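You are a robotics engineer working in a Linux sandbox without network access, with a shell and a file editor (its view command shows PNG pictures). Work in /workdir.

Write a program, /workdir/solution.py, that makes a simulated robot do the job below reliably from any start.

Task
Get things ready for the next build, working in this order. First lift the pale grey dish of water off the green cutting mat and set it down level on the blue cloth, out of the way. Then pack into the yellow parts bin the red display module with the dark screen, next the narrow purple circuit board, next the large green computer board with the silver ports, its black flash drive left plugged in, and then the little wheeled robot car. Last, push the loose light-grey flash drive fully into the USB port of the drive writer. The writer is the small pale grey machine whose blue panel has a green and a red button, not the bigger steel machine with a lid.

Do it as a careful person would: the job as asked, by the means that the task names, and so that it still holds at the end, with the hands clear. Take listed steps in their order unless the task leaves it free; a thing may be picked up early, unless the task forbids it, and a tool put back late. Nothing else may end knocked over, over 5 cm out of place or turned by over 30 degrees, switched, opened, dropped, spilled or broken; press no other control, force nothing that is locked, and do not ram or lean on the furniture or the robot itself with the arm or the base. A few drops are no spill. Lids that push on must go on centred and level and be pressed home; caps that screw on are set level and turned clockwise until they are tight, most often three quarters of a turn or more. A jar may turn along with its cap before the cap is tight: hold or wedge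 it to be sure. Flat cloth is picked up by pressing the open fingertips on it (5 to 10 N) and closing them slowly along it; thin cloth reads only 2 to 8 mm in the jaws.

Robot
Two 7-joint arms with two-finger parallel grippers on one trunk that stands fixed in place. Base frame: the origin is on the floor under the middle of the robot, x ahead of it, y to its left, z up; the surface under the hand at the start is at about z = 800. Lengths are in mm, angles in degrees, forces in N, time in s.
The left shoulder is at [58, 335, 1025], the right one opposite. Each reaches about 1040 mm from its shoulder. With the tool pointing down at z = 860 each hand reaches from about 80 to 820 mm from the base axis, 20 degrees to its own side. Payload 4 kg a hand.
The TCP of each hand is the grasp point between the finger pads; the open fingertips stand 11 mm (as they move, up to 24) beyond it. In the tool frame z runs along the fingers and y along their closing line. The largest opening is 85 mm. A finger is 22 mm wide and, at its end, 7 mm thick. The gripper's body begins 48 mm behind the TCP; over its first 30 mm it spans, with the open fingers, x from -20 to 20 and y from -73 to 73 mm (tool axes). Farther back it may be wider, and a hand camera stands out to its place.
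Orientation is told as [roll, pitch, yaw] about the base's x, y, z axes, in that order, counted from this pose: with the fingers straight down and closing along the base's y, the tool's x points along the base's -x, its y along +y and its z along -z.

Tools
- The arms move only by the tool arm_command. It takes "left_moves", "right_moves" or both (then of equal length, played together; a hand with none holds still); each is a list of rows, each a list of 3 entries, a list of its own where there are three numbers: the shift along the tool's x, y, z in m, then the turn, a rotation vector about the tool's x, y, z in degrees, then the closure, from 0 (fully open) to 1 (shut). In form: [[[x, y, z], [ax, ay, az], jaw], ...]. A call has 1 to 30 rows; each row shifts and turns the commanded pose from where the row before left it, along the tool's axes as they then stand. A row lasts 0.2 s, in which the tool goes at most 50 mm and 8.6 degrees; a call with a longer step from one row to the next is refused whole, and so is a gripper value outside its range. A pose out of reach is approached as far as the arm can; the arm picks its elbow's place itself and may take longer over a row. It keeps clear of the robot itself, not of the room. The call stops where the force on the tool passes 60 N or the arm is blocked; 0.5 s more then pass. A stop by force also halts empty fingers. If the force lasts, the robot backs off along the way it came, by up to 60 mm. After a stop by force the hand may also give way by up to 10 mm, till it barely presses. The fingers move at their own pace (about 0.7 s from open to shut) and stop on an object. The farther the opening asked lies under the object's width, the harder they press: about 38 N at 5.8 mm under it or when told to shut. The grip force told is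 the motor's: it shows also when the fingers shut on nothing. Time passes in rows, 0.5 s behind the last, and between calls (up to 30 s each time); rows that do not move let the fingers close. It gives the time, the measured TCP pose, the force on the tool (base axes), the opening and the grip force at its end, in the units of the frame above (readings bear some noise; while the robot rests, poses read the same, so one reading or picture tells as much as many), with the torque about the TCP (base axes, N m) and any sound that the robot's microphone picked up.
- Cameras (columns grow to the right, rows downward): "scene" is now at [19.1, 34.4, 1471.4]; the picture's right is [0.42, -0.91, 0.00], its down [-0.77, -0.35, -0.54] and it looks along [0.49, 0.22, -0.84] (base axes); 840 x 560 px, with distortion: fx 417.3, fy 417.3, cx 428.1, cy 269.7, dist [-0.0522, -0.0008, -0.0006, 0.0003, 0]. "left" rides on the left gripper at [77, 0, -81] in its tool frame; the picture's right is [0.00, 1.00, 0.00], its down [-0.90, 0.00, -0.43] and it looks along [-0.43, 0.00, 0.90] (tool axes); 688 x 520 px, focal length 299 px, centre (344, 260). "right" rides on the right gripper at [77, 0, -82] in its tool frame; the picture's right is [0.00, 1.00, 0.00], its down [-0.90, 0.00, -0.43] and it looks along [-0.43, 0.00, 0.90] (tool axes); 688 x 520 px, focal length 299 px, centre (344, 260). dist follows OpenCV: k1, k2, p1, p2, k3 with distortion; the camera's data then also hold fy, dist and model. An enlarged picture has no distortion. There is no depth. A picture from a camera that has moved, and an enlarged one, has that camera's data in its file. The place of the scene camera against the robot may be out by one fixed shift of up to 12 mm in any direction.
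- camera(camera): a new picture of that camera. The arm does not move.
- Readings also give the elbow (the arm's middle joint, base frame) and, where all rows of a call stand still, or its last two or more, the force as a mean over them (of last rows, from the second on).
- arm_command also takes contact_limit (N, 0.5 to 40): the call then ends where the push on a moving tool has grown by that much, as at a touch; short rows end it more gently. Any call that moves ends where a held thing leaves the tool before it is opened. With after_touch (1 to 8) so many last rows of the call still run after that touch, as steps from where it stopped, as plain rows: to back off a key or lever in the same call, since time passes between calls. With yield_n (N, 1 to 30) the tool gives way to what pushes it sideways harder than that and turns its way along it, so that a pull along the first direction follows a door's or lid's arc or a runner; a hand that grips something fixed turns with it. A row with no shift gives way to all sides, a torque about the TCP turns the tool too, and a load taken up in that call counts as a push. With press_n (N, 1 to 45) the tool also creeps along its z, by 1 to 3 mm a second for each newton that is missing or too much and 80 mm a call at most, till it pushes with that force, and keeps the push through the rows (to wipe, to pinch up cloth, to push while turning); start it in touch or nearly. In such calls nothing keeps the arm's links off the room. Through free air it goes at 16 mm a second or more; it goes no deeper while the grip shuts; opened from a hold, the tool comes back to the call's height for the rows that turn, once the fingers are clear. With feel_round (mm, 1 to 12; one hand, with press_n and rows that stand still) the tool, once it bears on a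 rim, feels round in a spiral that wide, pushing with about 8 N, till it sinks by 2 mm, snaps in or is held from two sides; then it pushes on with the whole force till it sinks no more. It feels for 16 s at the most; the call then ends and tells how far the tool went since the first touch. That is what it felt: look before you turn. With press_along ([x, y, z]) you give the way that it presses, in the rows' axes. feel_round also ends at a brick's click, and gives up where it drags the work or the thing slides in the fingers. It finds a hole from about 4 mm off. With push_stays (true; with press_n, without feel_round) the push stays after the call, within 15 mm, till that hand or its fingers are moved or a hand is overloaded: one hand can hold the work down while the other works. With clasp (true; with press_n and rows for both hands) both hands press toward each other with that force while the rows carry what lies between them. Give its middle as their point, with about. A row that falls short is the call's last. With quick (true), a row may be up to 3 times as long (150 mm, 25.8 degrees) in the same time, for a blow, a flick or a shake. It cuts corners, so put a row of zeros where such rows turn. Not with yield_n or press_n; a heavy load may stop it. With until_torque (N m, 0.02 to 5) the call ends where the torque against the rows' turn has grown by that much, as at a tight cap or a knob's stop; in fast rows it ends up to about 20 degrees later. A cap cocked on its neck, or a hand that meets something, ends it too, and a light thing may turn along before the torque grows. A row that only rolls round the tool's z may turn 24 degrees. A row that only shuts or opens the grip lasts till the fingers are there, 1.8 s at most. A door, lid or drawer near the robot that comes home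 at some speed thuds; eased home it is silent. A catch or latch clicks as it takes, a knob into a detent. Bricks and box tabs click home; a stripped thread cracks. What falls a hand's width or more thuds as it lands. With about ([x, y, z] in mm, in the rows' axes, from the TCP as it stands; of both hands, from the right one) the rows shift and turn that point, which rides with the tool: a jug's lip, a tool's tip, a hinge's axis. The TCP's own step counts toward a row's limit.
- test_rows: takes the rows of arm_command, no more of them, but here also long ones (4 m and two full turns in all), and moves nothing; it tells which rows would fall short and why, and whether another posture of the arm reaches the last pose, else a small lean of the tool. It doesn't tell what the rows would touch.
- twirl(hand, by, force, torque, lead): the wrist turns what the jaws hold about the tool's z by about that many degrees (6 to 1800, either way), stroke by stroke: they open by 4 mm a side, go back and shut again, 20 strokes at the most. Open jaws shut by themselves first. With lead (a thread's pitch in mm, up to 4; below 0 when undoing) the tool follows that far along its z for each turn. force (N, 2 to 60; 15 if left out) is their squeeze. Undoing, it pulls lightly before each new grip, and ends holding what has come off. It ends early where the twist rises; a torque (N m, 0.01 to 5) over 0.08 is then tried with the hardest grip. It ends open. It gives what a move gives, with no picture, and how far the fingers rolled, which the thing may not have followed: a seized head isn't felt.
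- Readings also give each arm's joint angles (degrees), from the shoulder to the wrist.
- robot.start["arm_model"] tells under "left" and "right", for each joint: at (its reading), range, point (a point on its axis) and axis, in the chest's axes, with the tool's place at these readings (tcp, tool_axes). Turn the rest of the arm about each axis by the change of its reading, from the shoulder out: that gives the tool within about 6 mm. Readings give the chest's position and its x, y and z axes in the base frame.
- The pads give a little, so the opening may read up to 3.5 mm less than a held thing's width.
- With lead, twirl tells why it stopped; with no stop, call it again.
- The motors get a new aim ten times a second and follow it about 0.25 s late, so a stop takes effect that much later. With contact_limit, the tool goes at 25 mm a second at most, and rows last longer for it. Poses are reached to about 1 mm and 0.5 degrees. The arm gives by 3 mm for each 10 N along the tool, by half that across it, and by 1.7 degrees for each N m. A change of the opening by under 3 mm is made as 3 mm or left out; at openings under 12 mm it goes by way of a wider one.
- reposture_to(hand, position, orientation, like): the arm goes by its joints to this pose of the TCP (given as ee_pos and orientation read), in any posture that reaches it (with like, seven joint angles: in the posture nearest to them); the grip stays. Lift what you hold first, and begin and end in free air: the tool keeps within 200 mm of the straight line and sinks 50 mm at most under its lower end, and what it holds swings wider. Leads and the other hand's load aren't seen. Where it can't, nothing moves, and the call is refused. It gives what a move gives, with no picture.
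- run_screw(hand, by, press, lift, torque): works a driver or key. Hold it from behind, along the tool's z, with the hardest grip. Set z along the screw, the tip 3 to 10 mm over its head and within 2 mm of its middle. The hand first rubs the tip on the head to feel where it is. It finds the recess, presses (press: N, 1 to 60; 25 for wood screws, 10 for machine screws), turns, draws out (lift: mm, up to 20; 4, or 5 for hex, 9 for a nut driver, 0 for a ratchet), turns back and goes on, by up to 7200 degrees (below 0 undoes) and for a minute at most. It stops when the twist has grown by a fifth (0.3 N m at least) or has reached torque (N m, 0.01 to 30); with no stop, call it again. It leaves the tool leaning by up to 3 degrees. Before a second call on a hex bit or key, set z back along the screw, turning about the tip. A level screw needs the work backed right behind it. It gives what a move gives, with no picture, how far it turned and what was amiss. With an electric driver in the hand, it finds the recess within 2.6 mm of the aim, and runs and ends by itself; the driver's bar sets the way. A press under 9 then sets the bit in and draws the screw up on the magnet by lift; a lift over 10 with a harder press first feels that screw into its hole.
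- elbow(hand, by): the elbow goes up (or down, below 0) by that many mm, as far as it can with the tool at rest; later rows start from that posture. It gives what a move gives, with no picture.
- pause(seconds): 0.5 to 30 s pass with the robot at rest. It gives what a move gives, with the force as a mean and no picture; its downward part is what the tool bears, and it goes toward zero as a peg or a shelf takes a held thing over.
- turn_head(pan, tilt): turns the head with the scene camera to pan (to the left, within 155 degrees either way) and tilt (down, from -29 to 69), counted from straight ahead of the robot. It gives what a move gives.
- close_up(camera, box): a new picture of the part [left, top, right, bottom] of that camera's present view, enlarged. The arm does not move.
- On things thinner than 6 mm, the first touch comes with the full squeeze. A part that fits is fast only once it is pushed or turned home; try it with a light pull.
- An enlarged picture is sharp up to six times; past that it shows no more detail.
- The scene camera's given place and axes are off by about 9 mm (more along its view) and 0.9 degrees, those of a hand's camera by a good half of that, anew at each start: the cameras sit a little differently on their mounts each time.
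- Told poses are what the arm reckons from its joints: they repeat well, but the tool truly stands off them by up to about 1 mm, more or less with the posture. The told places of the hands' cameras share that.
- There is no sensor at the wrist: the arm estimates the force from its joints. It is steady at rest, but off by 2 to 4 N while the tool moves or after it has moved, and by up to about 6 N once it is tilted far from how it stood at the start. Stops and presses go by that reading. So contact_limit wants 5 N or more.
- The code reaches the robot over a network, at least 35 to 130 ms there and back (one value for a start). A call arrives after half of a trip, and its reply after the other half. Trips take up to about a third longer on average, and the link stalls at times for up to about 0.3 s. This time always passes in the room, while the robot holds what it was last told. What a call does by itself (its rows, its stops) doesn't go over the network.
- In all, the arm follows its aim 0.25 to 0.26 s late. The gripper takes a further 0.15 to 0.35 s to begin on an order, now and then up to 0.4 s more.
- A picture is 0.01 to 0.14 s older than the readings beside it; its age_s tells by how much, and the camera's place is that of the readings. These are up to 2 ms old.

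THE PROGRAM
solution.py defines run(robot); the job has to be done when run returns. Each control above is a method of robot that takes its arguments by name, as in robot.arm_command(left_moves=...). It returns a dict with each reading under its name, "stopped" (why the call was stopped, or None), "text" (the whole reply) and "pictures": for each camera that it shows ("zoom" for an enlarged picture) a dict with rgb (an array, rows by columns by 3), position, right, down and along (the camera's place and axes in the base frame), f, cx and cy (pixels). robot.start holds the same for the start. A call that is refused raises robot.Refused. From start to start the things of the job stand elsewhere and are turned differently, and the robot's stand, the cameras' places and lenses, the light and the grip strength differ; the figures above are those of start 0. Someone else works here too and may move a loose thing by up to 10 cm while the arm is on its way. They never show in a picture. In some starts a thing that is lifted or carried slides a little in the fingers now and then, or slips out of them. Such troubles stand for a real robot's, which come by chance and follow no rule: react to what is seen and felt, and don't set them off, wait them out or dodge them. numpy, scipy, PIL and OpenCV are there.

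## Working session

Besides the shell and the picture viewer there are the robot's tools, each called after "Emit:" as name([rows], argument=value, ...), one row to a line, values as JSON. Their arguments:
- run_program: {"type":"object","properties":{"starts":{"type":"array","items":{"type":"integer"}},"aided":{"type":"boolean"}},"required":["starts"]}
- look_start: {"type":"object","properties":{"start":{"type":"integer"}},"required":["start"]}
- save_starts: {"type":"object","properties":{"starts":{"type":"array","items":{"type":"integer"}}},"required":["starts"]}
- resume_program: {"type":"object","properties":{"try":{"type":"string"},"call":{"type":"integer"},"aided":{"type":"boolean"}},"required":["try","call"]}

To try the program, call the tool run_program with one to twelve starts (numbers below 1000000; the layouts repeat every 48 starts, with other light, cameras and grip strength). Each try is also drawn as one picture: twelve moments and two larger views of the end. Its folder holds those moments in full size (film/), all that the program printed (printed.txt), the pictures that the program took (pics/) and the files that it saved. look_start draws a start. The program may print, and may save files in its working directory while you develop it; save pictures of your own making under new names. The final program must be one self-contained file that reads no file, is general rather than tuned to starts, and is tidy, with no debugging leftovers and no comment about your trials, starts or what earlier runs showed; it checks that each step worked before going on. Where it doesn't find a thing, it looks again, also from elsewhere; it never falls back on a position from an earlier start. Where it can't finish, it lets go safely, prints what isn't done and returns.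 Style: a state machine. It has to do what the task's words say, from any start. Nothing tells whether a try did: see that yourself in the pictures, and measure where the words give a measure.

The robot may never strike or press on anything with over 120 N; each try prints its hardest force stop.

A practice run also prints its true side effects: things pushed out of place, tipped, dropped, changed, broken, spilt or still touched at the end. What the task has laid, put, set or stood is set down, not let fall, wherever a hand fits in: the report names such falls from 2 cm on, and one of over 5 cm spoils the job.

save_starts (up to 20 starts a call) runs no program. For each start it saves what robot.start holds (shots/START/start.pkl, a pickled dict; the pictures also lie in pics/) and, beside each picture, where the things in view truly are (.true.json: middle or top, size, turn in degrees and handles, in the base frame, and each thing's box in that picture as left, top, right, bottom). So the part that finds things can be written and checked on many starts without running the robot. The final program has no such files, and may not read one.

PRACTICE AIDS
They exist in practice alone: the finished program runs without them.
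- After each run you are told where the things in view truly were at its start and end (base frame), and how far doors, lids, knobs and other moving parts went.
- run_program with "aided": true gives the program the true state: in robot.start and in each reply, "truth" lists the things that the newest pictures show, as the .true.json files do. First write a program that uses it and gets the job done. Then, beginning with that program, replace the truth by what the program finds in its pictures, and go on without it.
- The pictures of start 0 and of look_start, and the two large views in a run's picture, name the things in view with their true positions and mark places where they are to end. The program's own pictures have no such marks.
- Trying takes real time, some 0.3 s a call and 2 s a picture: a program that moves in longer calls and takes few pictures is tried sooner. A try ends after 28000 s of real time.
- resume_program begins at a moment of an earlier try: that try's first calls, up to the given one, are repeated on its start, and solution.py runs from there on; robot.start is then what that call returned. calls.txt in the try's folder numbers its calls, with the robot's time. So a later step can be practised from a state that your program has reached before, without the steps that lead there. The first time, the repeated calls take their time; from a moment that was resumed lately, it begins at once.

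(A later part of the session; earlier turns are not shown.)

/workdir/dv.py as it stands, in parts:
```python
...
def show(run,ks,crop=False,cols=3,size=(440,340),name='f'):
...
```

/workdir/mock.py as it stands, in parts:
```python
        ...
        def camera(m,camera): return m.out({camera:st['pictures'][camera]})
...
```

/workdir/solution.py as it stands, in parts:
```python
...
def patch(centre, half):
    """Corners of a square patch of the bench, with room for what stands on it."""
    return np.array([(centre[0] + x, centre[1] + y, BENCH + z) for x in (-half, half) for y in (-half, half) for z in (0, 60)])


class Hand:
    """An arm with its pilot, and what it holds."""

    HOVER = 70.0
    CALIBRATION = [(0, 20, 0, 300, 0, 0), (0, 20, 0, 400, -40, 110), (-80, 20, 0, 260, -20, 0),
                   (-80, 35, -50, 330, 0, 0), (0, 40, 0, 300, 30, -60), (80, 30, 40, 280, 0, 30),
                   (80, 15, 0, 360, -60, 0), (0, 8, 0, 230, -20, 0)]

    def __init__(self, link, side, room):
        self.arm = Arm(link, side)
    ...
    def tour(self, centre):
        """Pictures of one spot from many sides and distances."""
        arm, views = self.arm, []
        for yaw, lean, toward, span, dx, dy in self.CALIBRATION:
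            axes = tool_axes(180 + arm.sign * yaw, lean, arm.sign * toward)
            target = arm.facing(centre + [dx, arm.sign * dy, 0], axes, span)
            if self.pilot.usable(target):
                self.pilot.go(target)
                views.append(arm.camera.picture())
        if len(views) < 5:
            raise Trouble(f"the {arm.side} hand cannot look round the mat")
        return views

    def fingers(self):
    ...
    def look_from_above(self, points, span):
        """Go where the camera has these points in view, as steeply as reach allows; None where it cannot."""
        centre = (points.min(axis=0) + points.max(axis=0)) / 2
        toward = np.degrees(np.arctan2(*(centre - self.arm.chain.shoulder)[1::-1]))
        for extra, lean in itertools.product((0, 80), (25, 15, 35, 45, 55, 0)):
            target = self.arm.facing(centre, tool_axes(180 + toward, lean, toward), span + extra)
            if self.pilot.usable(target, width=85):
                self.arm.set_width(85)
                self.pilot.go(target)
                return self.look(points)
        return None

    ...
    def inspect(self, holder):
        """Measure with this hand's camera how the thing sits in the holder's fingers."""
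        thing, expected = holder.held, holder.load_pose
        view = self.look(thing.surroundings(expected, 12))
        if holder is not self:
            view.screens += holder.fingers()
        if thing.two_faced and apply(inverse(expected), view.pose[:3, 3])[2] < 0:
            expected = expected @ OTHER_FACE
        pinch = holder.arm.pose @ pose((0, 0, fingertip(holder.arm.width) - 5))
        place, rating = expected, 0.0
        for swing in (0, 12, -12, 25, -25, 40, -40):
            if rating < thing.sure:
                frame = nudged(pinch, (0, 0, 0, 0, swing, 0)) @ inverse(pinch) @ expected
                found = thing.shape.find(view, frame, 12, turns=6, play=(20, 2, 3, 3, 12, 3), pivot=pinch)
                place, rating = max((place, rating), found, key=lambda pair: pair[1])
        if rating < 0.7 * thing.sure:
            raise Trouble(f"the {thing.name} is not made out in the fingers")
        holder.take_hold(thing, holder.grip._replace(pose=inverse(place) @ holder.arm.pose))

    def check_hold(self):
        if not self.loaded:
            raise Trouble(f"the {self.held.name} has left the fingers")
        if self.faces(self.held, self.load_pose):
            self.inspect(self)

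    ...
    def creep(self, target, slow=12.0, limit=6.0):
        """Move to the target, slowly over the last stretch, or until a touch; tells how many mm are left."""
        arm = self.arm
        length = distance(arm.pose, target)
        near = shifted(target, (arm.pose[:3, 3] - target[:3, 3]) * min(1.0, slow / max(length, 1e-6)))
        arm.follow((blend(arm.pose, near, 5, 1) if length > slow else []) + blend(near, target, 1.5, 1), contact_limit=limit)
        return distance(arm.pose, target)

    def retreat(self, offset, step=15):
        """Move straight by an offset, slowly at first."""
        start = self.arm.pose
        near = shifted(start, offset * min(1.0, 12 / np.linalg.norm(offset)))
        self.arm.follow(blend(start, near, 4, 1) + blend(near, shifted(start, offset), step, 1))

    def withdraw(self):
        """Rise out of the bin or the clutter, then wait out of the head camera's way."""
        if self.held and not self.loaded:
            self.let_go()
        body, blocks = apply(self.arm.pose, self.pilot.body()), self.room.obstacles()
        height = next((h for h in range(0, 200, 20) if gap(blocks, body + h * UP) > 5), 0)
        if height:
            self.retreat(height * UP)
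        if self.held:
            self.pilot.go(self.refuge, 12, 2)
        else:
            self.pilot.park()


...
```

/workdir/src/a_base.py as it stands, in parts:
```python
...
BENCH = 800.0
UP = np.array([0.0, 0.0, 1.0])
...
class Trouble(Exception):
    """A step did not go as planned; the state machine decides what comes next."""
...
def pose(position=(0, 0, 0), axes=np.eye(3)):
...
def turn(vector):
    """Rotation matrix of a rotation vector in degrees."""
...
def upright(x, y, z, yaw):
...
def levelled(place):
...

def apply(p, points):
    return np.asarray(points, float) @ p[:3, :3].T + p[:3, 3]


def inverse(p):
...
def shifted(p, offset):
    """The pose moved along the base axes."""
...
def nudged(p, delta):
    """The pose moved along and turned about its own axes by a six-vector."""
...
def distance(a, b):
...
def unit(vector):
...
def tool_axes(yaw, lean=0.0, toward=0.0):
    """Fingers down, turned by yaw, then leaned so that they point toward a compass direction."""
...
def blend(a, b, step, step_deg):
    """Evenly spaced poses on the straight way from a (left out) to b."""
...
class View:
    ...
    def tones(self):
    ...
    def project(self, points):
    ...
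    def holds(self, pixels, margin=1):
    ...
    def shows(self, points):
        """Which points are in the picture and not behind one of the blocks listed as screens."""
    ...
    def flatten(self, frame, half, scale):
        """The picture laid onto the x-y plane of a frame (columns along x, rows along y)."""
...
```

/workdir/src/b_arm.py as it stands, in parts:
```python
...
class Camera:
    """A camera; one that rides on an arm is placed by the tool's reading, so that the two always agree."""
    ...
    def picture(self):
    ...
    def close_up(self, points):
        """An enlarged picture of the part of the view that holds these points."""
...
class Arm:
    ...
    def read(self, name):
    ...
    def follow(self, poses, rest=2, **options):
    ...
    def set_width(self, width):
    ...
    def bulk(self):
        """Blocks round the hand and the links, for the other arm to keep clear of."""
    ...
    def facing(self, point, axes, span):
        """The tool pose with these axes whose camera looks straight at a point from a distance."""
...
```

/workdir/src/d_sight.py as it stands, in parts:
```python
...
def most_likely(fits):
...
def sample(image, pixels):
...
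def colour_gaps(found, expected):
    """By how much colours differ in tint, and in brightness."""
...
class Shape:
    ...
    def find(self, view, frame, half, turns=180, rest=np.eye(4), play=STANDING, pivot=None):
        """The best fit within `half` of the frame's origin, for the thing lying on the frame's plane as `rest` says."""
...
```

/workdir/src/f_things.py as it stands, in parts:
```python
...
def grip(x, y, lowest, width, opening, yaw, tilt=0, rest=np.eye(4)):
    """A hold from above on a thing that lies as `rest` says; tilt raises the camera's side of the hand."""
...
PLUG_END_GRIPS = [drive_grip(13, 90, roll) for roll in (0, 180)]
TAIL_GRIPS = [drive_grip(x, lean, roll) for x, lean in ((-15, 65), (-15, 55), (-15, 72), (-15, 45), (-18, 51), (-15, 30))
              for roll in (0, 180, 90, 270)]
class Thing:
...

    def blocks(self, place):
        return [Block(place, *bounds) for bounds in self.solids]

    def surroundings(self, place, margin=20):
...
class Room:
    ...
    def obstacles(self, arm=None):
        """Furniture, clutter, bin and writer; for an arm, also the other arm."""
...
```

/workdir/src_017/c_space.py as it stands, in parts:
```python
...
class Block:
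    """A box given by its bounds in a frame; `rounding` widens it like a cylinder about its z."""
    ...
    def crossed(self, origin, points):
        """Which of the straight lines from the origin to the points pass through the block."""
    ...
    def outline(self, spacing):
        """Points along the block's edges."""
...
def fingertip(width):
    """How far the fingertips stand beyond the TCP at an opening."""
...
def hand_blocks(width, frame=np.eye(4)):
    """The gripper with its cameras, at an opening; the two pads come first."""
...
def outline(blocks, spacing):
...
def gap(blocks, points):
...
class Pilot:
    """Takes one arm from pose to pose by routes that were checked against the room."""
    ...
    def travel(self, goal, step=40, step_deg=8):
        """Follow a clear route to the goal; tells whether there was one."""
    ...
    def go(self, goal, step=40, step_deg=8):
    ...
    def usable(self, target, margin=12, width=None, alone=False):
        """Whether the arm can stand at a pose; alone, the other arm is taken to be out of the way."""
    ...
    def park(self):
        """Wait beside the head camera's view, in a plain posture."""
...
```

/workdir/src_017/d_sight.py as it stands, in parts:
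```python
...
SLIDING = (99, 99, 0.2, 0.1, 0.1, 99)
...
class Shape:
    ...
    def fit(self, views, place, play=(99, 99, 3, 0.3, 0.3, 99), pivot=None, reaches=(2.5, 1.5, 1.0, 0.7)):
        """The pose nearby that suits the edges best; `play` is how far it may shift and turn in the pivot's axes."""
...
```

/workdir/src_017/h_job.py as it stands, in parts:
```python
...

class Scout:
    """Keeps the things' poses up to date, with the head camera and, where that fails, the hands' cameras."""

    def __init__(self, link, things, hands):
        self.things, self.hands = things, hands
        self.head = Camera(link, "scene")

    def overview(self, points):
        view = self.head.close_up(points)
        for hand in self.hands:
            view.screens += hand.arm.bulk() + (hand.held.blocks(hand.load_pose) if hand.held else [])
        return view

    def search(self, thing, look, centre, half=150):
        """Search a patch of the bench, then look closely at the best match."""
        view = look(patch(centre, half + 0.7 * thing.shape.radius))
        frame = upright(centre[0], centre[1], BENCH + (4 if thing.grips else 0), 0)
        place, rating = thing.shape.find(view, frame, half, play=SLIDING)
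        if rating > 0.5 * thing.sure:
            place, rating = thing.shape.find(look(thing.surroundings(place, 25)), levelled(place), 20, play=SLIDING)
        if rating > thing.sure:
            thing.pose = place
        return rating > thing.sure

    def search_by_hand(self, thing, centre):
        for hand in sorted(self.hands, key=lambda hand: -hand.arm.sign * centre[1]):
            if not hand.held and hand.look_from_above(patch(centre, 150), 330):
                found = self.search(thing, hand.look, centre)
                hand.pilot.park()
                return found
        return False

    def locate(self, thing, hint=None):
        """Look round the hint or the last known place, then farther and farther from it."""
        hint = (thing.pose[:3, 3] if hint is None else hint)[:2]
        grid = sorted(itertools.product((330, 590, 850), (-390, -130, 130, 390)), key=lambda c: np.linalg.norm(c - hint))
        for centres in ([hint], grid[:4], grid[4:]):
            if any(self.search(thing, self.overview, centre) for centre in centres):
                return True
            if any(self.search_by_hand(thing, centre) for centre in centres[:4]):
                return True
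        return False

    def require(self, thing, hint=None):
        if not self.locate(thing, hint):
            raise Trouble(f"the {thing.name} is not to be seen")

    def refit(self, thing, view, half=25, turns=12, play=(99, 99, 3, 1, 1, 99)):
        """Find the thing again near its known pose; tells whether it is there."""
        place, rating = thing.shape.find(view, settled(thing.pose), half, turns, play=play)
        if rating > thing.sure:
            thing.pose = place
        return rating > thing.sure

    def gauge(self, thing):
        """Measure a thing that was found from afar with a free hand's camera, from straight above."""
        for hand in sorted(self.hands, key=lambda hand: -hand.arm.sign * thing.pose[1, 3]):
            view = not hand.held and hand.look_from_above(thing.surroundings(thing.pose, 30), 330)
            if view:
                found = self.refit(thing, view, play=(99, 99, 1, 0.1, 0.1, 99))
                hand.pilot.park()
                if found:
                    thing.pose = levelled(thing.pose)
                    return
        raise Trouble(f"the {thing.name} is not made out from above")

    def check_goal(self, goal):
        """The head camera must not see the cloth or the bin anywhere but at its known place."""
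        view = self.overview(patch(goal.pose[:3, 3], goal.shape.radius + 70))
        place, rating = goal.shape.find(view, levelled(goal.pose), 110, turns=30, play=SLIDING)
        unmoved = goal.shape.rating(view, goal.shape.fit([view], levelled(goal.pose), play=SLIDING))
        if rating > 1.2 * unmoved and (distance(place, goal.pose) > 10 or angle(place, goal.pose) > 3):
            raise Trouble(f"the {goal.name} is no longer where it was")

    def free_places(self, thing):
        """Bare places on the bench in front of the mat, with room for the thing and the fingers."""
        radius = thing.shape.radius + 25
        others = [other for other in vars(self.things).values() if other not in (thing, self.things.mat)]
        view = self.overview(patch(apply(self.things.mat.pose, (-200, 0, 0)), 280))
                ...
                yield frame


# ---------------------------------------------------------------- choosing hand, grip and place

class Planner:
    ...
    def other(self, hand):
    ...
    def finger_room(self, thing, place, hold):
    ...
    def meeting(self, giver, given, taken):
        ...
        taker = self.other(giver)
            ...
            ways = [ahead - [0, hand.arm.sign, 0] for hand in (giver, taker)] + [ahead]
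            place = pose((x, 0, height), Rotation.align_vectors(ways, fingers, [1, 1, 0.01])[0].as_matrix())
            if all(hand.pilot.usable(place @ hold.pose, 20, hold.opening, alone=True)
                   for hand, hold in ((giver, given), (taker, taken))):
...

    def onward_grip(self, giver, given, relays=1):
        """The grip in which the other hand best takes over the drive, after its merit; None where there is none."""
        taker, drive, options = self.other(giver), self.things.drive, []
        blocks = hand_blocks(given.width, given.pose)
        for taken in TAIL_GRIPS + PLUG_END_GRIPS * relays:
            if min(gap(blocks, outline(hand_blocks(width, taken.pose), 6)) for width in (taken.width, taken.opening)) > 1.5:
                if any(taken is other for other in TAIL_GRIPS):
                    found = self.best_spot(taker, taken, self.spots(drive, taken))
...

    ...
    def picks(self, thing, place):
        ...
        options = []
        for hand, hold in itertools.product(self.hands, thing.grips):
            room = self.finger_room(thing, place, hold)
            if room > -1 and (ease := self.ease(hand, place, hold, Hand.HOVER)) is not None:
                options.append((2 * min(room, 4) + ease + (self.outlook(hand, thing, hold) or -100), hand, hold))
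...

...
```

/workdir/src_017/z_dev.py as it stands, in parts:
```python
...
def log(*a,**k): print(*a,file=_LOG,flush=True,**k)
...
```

```bash
cd /workdir && cat > src/g_hand.py <<'E'


# ---------------------------------------------------------------- looking and handling

def patch(centre, half):
    """Corners of a square patch of the bench, with room for what stands on it."""
    return np.array([(centre[0] + x, centre[1] + y, BENCH + z) for x in (-half, half) for y in (-half, half) for z in (0, 60)])


class Hand:
    """An arm with its pilot, and what it holds."""

    HOVER = 70.0
    CALIBRATION = [(0, 20, 0, 300, 0, 0), (0, 20, 0, 400, -40, 110), (-80, 20, 0, 260, -20, 0),
                   (-80, 35, -50, 330, 0, 0), (0, 40, 0, 300, 30, -60), (80, 30, 40, 280, 0, 30),
                   (80, 15, 0, 360, -60, 0), (0, 8, 0, 230, -20, 0)]

    def __init__(self, link, side, room):
        self.arm = Arm(link, side)
        self.pilot = Pilot(self.arm, room)
        self.room = room
        room.arms.append(self.arm)
        self.held = self.grip = self.refuge = None

    def tour(self, centre):
        """Pictures of one spot from many sides and distances."""
        arm, views = self.arm, []
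        for yaw, lean, toward, span, dx, dy in self.CALIBRATION:
            axes = tool_axes(180 + arm.sign * yaw, lean, arm.sign * toward)
            target = arm.facing(centre + [dx, arm.sign * dy, 0], axes, span)
            if self.pilot.usable(target):
                self.pilot.go(target)
                views.append(arm.camera.picture())
        if len(views) < 5:
            raise Trouble(f"the {arm.side} hand cannot look round the mat")
        return views

    def blocks(self):
        return hand_blocks(self.arm.width, self.arm.pose)

    def look(self, points):
        view = self.arm.camera.close_up(points)
        view.screens = self.blocks()[:8]
        return view

    def look_past_load(self, points):
        view = self.look(points)
        view.screens += self.held.blocks(self.load_pose)
        return view

    def lookout(self, centre, span, lean, aside=0.0):
        """A tool pose from which the camera faces a point, along the line from the shoulder or turned aside from it."""
        toward = aside + np.degrees(np.arctan2(*(centre - self.arm.chain.shoulder)[1::-1]))
        return self.arm.facing(centre, tool_axes(180 + toward, lean, toward), span)

    def look_from_above(self, points, span):
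        """Go where the camera has these points in view, as steeply as reach allows; None where it cannot."""
        centre = (points.min(axis=0) + points.max(axis=0)) / 2
        for extra, lean in itertools.product((0, 80), (25, 15, 35, 45, 55, 0)):
            target = self.lookout(centre, span + extra, lean)
            if self.pilot.usable(target, width=85):
                self.arm.set_width(85)
                self.pilot.go(target)
                return self.look(points)
        return None

    def look_at_load(self, holder, beside=np.zeros((0, 3))):
        """Go where the camera sees the other hand's load from the side, and the points beside it; None where it cannot."""
        place, writer = holder.load_pose, self.room.things.writer
        screens = holder.blocks() + [Block(writer.pose, (-65, 65), (4, 74), (0, 77))]
        points = np.vstack([apply(place, holder.held.points), beside])
        centre, options = (points.min(axis=0) + points.max(axis=0)) / 2, []
        for span, lean, aside in itertools.product((210, 280, 350), range(10, 101, 15), range(-90, 91, 15)):
            target = self.lookout(centre, span, lean, aside)
            eye = apply(target, self.arm.camera.mount[:3, 3])
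            sight = unit(eye - centre)
            sideways, broadside = abs(sight @ holder.arm.pose[:3, 1]), abs(sight @ place[:3, 2])
            seen = 1 - np.any([block.crossed(eye, points) for block in screens], axis=0).mean()
            if sideways > 0.5 and broadside > 0.3 and seen > 0.25 and sight[2] > 0.35:
                options.append((2 * seen + sideways + min(broadside, 0.5) - span / 700 - abs(aside) / 250, target))
        targets = (target for _, target in sorted(options, key=lambda option: -option[0]) if self.pilot.usable(target, 20))
        if not any(self.pilot.travel(target) for target in itertools.islice(targets, 5)):
            return None
        view = self.look(centre + 1.2 * (points - centre) + 14 * unit(points - centre))
        view.screens += screens
        return view

    # ------------------------------------------------------------ holding

    @property
    def load_pose(self):
        return self.arm.pose @ inverse(self.grip.pose)

    @property
    def loaded(self):
        return self.held is not None and self.arm.width > max(0.5 * self.grip.width, self.grip.width - 8)

    @property
    def pinch(self):
        return self.arm.pose @ pose((0, 0, fingertip(self.arm.width) - 5))

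    def take_hold(self, thing, hold, place=None):
        """Note what the fingers hold; with its measured place, the grip is corrected to suit."""
        self.held, self.grip = thing, hold if place is None else hold._replace(pose=inverse(place) @ self.arm.pose)
        self.pilot.load = apply(inverse(self.grip.pose), thing.points[::3])
        self.pilot.keep_level = thing is self.room.things.dish

    def close_on(self, hold):
        """Shut the fingers; tells whether they found the grip's width between them, and opens them again if not."""
        found = max(-5, -hold.width / 2) < self.arm.set_width(0) - hold.width < 3
        if not found:
            self.arm.set_width(hold.opening)
        return found

    def let_go(self):
        self.held.pose = self.load_pose
        self.arm.set_width(self.grip.release)
        self.held = self.grip = None
        self.pilot.load, self.pilot.keep_level = np.zeros((0, 3)), False

    def feel_hold(self):
        if not self.loaded:
            raise Trouble(f"the {self.held.name} has left the fingers")

    def check_hold(self):
        """Measure with the hand's own camera how the thing sits in the fingers; it may have swung between the pads."""
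        self.feel_hold()
        thing, expected, pinch = self.held, self.load_pose, self.pinch
        view = self.look(thing.surroundings(expected, 12))
        best = None
        for swing in (0, 12, -12, 25, -25, 40, -40):
            frame = nudged(pinch, (0, 0, 0, 0, swing, 0)) @ inverse(pinch) @ expected
            found = thing.shape.find(view, frame, 12, turns=6, play=(20, 3, 8, 3, 12, 3), pivot=pinch)
            if best is None or found.rating > 1.2 * best.rating:
                best = found
            if best.rating > thing.sure:
                break
        if best.rating < 0.6 * thing.sure:
            raise Trouble(f"the {thing.name} is not made out in the fingers")
        self.take_hold(thing, self.grip, best.pose)

    def check_hold_in(self, view):
        """Measure in a view from the side how the thing sits in the fingers; tells whether it was made out."""
        thing, expected = self.held, self.load_pose
        side = np.sign(apply(inverse(self.arm.pose), view.pose[:3, 3])[1])
        frame = pose(expected[:3, 3], self.arm.pose[:3, :3] @ turn((-90 * side, 0, 0)))
        found = thing.shape.find(view, frame, 18, 45, inverse(frame) @ expected, (20, 0.1, 20, 0.3, 60, 0.3), self.pinch)
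        if found.rating > 0.6 * thing.sure:
            self.take_hold(thing, self.grip, found.pose)
        return found.rating > 0.6 * thing.sure

    # ------------------------------------------------------------ short moves

    def creep(self, target, slow=12.0):
        """Move to the target, slowly over the last stretch, or until a touch; tells how many mm are left."""
        arm = self.arm
        length = distance(arm.pose, target)
        near = shifted(target, (arm.pose[:3, 3] - target[:3, 3]) * min(1.0, slow / max(length, 1e-6)))
        arm.follow((blend(arm.pose, near, 5, 1) if length > slow else []) + blend(near, target, 1.5, 1), contact_limit=6)
        return distance(arm.pose, target)

    def retreat(self, offset, step=15):
        """Move straight by an offset, slowly at first."""
        start = self.arm.pose
        near = shifted(start, offset * min(1.0, 12 / np.linalg.norm(offset)))
        self.arm.follow(blend(start, near, 4, 1) + blend(near, shifted(start, offset), step, 1))

    def withdraw(self):
        """Rise out of the bin or the clutter, then wait out of the head camera's way."""
        if self.held and not self.loaded:
            self.let_go()
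        body, blocks = apply(self.arm.pose, self.pilot.body()), self.room.obstacles()
        height = next((h for h in range(0, 200, 20) if gap(blocks, body + h * UP) > 5), 0)
        if height:
            self.retreat(height * UP)
        if self.held:
            self.pilot.go(self.refuge, 12, 2)
        else:
            self.pilot.park()
E
python - <<'E'
s=open('/workdir/src/h_job.py').read()
a=s.index('class Scout'); b=s.index('# ---------------------------------------------------------------- choosing hand')
new='''class Scout:
    """Keeps the things' poses up to date, with the head camera and, where that fails, the hands' cameras."""

    def __init__(self, link, things, hands):
        self.things, self.hands = things, hands
        self.head = Camera(link, "scene")
        self.decoys = []
        self.covers = {}

    def overview(self, points):
        view = self.head.close_up(points)
        for hand in self.hands:
            view.screens += hand.arm.bulk() + (hand.held.blocks(hand.load_pose) if hand.held else [])
        return view

    def search(self, thing, look, centre, half=150):
        """Search a patch of the bench, then look closely at the best matches."""
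        view = look(patch(centre, half + 0.7 * thing.shape.radius))
        view.screens += self.decoys
        frame, fits = upright(centre[0], centre[1], BENCH + (4 if thing.grips else 0), 0), []
        for rest in thing.rests[:2]:
            found = thing.shape.find(view, frame, half, rest=rest, play=SLIDING)
            if found.rating > 0.5 * thing.sure:
                closer = look(thing.surroundings(found.pose, 25))
                found = thing.shape.find(closer, levelled(found.pose @ inverse(rest)), 20, rest=rest, play=SLIDING)
            fits.append(found)
        return thing.accept(most_likely(fits))

    def search_by_hand(self, thing, centre):
        for hand in sorted(self.hands, key=lambda hand: -hand.arm.sign * centre[1]):
            if not hand.held and hand.look_from_above(patch(centre, 150), 330):
                found = self.search(thing, hand.look, centre)
                hand.pilot.park()
                return found
        return False

    def locate(self, thing, hint=None):
        """Look round the hint or the last known place, then farther and farther from it."""
        hint = (thing.pose[:3, 3] if hint is None else hint)[:2]
        grid = sorted(itertools.product((330, 590, 850), (-390, -130, 130, 390)), key=lambda c: np.linalg.norm(c - hint))
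        for centres in ([hint], grid[:4], grid[4:]):
            if any(self.search(thing, self.overview, centre) for centre in centres):
                return True
            if any(self.search_by_hand(thing, centre) for centre in centres[:4]):
                return True
        return False

    def require(self, thing, hint=None):
        if not self.locate(thing, hint):
            raise Trouble(f"the {thing.name} is not to be seen")

    def refit(self, thing, view, half=25, turns=12, play=STANDING, share=1.0):
        """Find the thing again near its known pose; tells whether it is there."""
        return thing.accept(thing.shape.find(view, thing.stance, half, turns, thing.rest, play), share)

    def pinpoint(self, thing, view):
        """Find the thing in a hand's view; it may lie on something, and so be nearer to the head than it seemed."""
        stance = thing.stance
        sight = self.head.whole.told[:3, 3] - stance[:3, 3]
        fits = []
        for height in (0, 12, 25, 40, 55):
            frame = shifted(stance, height * sight / sight[2])
            fits += [thing.shape.find(view, frame, 25, 12, rest) for rest in thing.rests[:2]]
            if most_likely(fits).rating > 1.2 * thing.sure:
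                break
        return thing.accept(most_likely(fits))

    def gauge(self, thing):
        """Measure a thing that was found from afar with a free hand's camera, from straight above."""
        for hand in sorted(self.hands, key=lambda hand: -hand.arm.sign * thing.pose[1, 3]):
            view = not hand.held and hand.look_from_above(thing.surroundings(thing.pose, 30), 330)
            if view:
                found = self.refit(thing, view, play=(99, 99, 1, 0.1, 0.1, 99))
                hand.pilot.park()
                if found:
                    return

    def colours_round(self, frame):
        """The head camera's view and colours of a grid on the bench, and which of its cells show."""
        ticks = np.arange(-340, 341, 4.0)
        grid = apply(frame, [(x, y, 0) for x in ticks for y in ticks])
        view = self.overview(grid)
        colours = sample(cv2.GaussianBlur(view.rgb, (0, 0), 1.2), view.project(grid))[:, 0].astype(float)
        return view, colours.reshape(len(ticks), -1, 3), view.shows(grid).reshape(len(ticks), -1)

    def mark_goal(self, goal, hint=None):
        """Find a goal, and note where its colour is seen so that a later move of it shows."""
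        self.require(goal, hint)
        if goal is self.things.bin:
            self.gauge(goal)
        goal.pose = levelled(goal.pose)
        if goal is not self.things.writer:
            view, colours, shown = self.colours_round(goal.pose)
            colour = np.median(sample(view.rgb, view.project(apply(goal.pose, goal.shape.spots)))[:, 0], axis=0)
            covered = ~shown | (colour_gaps(colours, colour)[0] < 0.22)
            self.covers[goal.name] = goal.pose, colour, cv2.dilate(covered.astype(np.uint8), np.ones((3, 3), np.uint8)) > 0

    def check_goal(self, goal):
        """The cloth's or the bin's colour must not be seen where it was not before."""
        frame, colour, covered = self.covers[goal.name]
        _, colours, shown = self.colours_round(frame)
        tint, light = colour_gaps(colours, colour)
        fresh = shown & ~covered & (tint < 0.13) & (np.abs(light) < 0.8)
        log('   fresh', fresh.sum(), cv2.erode(fresh.astype(np.uint8), np.ones((2, 2), np.uint8)).sum(), 'shown', shown.sum(), 'covered', covered.sum()) #dev
        if cv2.erode(fresh.astype(np.uint8), np.ones((2, 2), np.uint8)).sum() > 15:
            raise Trouble(f"the {goal.name} is no longer where it was")

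    def free_places(self, thing):
        """Bare places on the bench in front of the mat, with room for the thing and the fingers."""
        radius = thing.shape.radius + 25
        others = [other for other in vars(self.things).values() if other not in (thing, self.things.mat)]
        view = self.overview(patch(apply(self.things.mat.pose, (-200, 0, 0)), 280))
        for x, y in itertools.product((-170 - radius, -120, -280), (0, 70, -70, 140, -140)):
            frame = upright(*apply(self.things.mat.pose, (x, y, 0))[:2], BENCH, 0)
            flat = tones(cv2.medianBlur(view.flatten(frame, radius, 0.4)[0], 5))
            bare = np.percentile(np.linalg.norm(flat - np.median(flat, axis=(0, 1)), axis=2), 99) < 16
            if bare and all(gap(other.blocks(other.pose), frame[:3, 3] + 10 * UP) > radius for other in others):
                yield frame


'''
s=s[:a]+new+s[b:]
s=s.replace('''            place = pose((x, 0, height), Rotation.align_vectors(ways, fingers, [1, 1, 0.01])[0].as_matrix())
''','''            axes = Rotation.align_vectors(ways, fingers, [1, 1, 0.01])[0].as_matrix()
            place = pose((x, self.things.mat.pose[1, 3], height), axes)
''')
s=s.replace('''    def onward_grip(self, giver, given, relays=1):
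        """The grip in which the other hand best takes over the drive, after its merit; None where there is none."""
        taker, drive, options = self.other(giver), self.things.drive, []
        blocks = hand_blocks(given.width, given.pose)
        for taken in TAIL_GRIPS + PLUG_END_GRIPS * relays:
            if min(gap(blocks, outline(hand_blocks(width, taken.pose), 6)) for width in (taken.width, taken.opening)) > 1.5:
''','''    @staticmethod
    def room_between(given, taken):
        """How near two hands come that hold the drive in these grips."""
        return min(gap(hand_blocks(given.width, given.pose), outline(hand_blocks(width, taken.pose), 6))
                   for width in (taken.width, taken.opening))

    def onward_grip(self, giver, given, relays=1):
        """The grip in which the other hand best takes over the drive, after its merit; None where there is none."""
        taker, drive, options = self.other(giver), self.things.drive, []
        for taken in TAIL_GRIPS + PLUG_END_GRIPS * relays:
            if self.room_between(given, taken) > 1.5:
''')
s=s.replace('''        for hand, hold in itertools.product(self.hands, thing.grips):
            room = self.finger_room(thing, place, hold)
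''','''        for hand, hold in itertools.product(self.hands, [hold for hold in thing.grips if points_down(place @ hold.pose)]):
            room = self.finger_room(thing, place, hold)
''')
open('/workdir/src/h_job.py','w').write(s)
s=open('/workdir/src/f_things.py').read()
s=s.replace('''    def blocks(self, place):
        return [Block(place, *bounds) for bounds in self.solids]
''','''    def accept(self, fit, share=1.0):
        """Take a fit's pose for the thing's if it is rated well enough; tells whether it is."""
        if fit.rating > share * self.sure:
            self.pose = fit.pose
        return fit.rating > share * self.sure

    def blocks(self, place):
        return [Block(place, *bounds) for bounds in self.solids]
''')
open('/workdir/src/f_things.py','w').write(s)
s=open('/workdir/src/a_base.py').read()
s=s.replace('''def apply(p, points):''','''def points_down(tool):
    return tool[2, 2] < -0.72


def apply(p, points):''')
open('/workdir/src/a_base.py','w').write(s)
E
```

```text
(no output)
```

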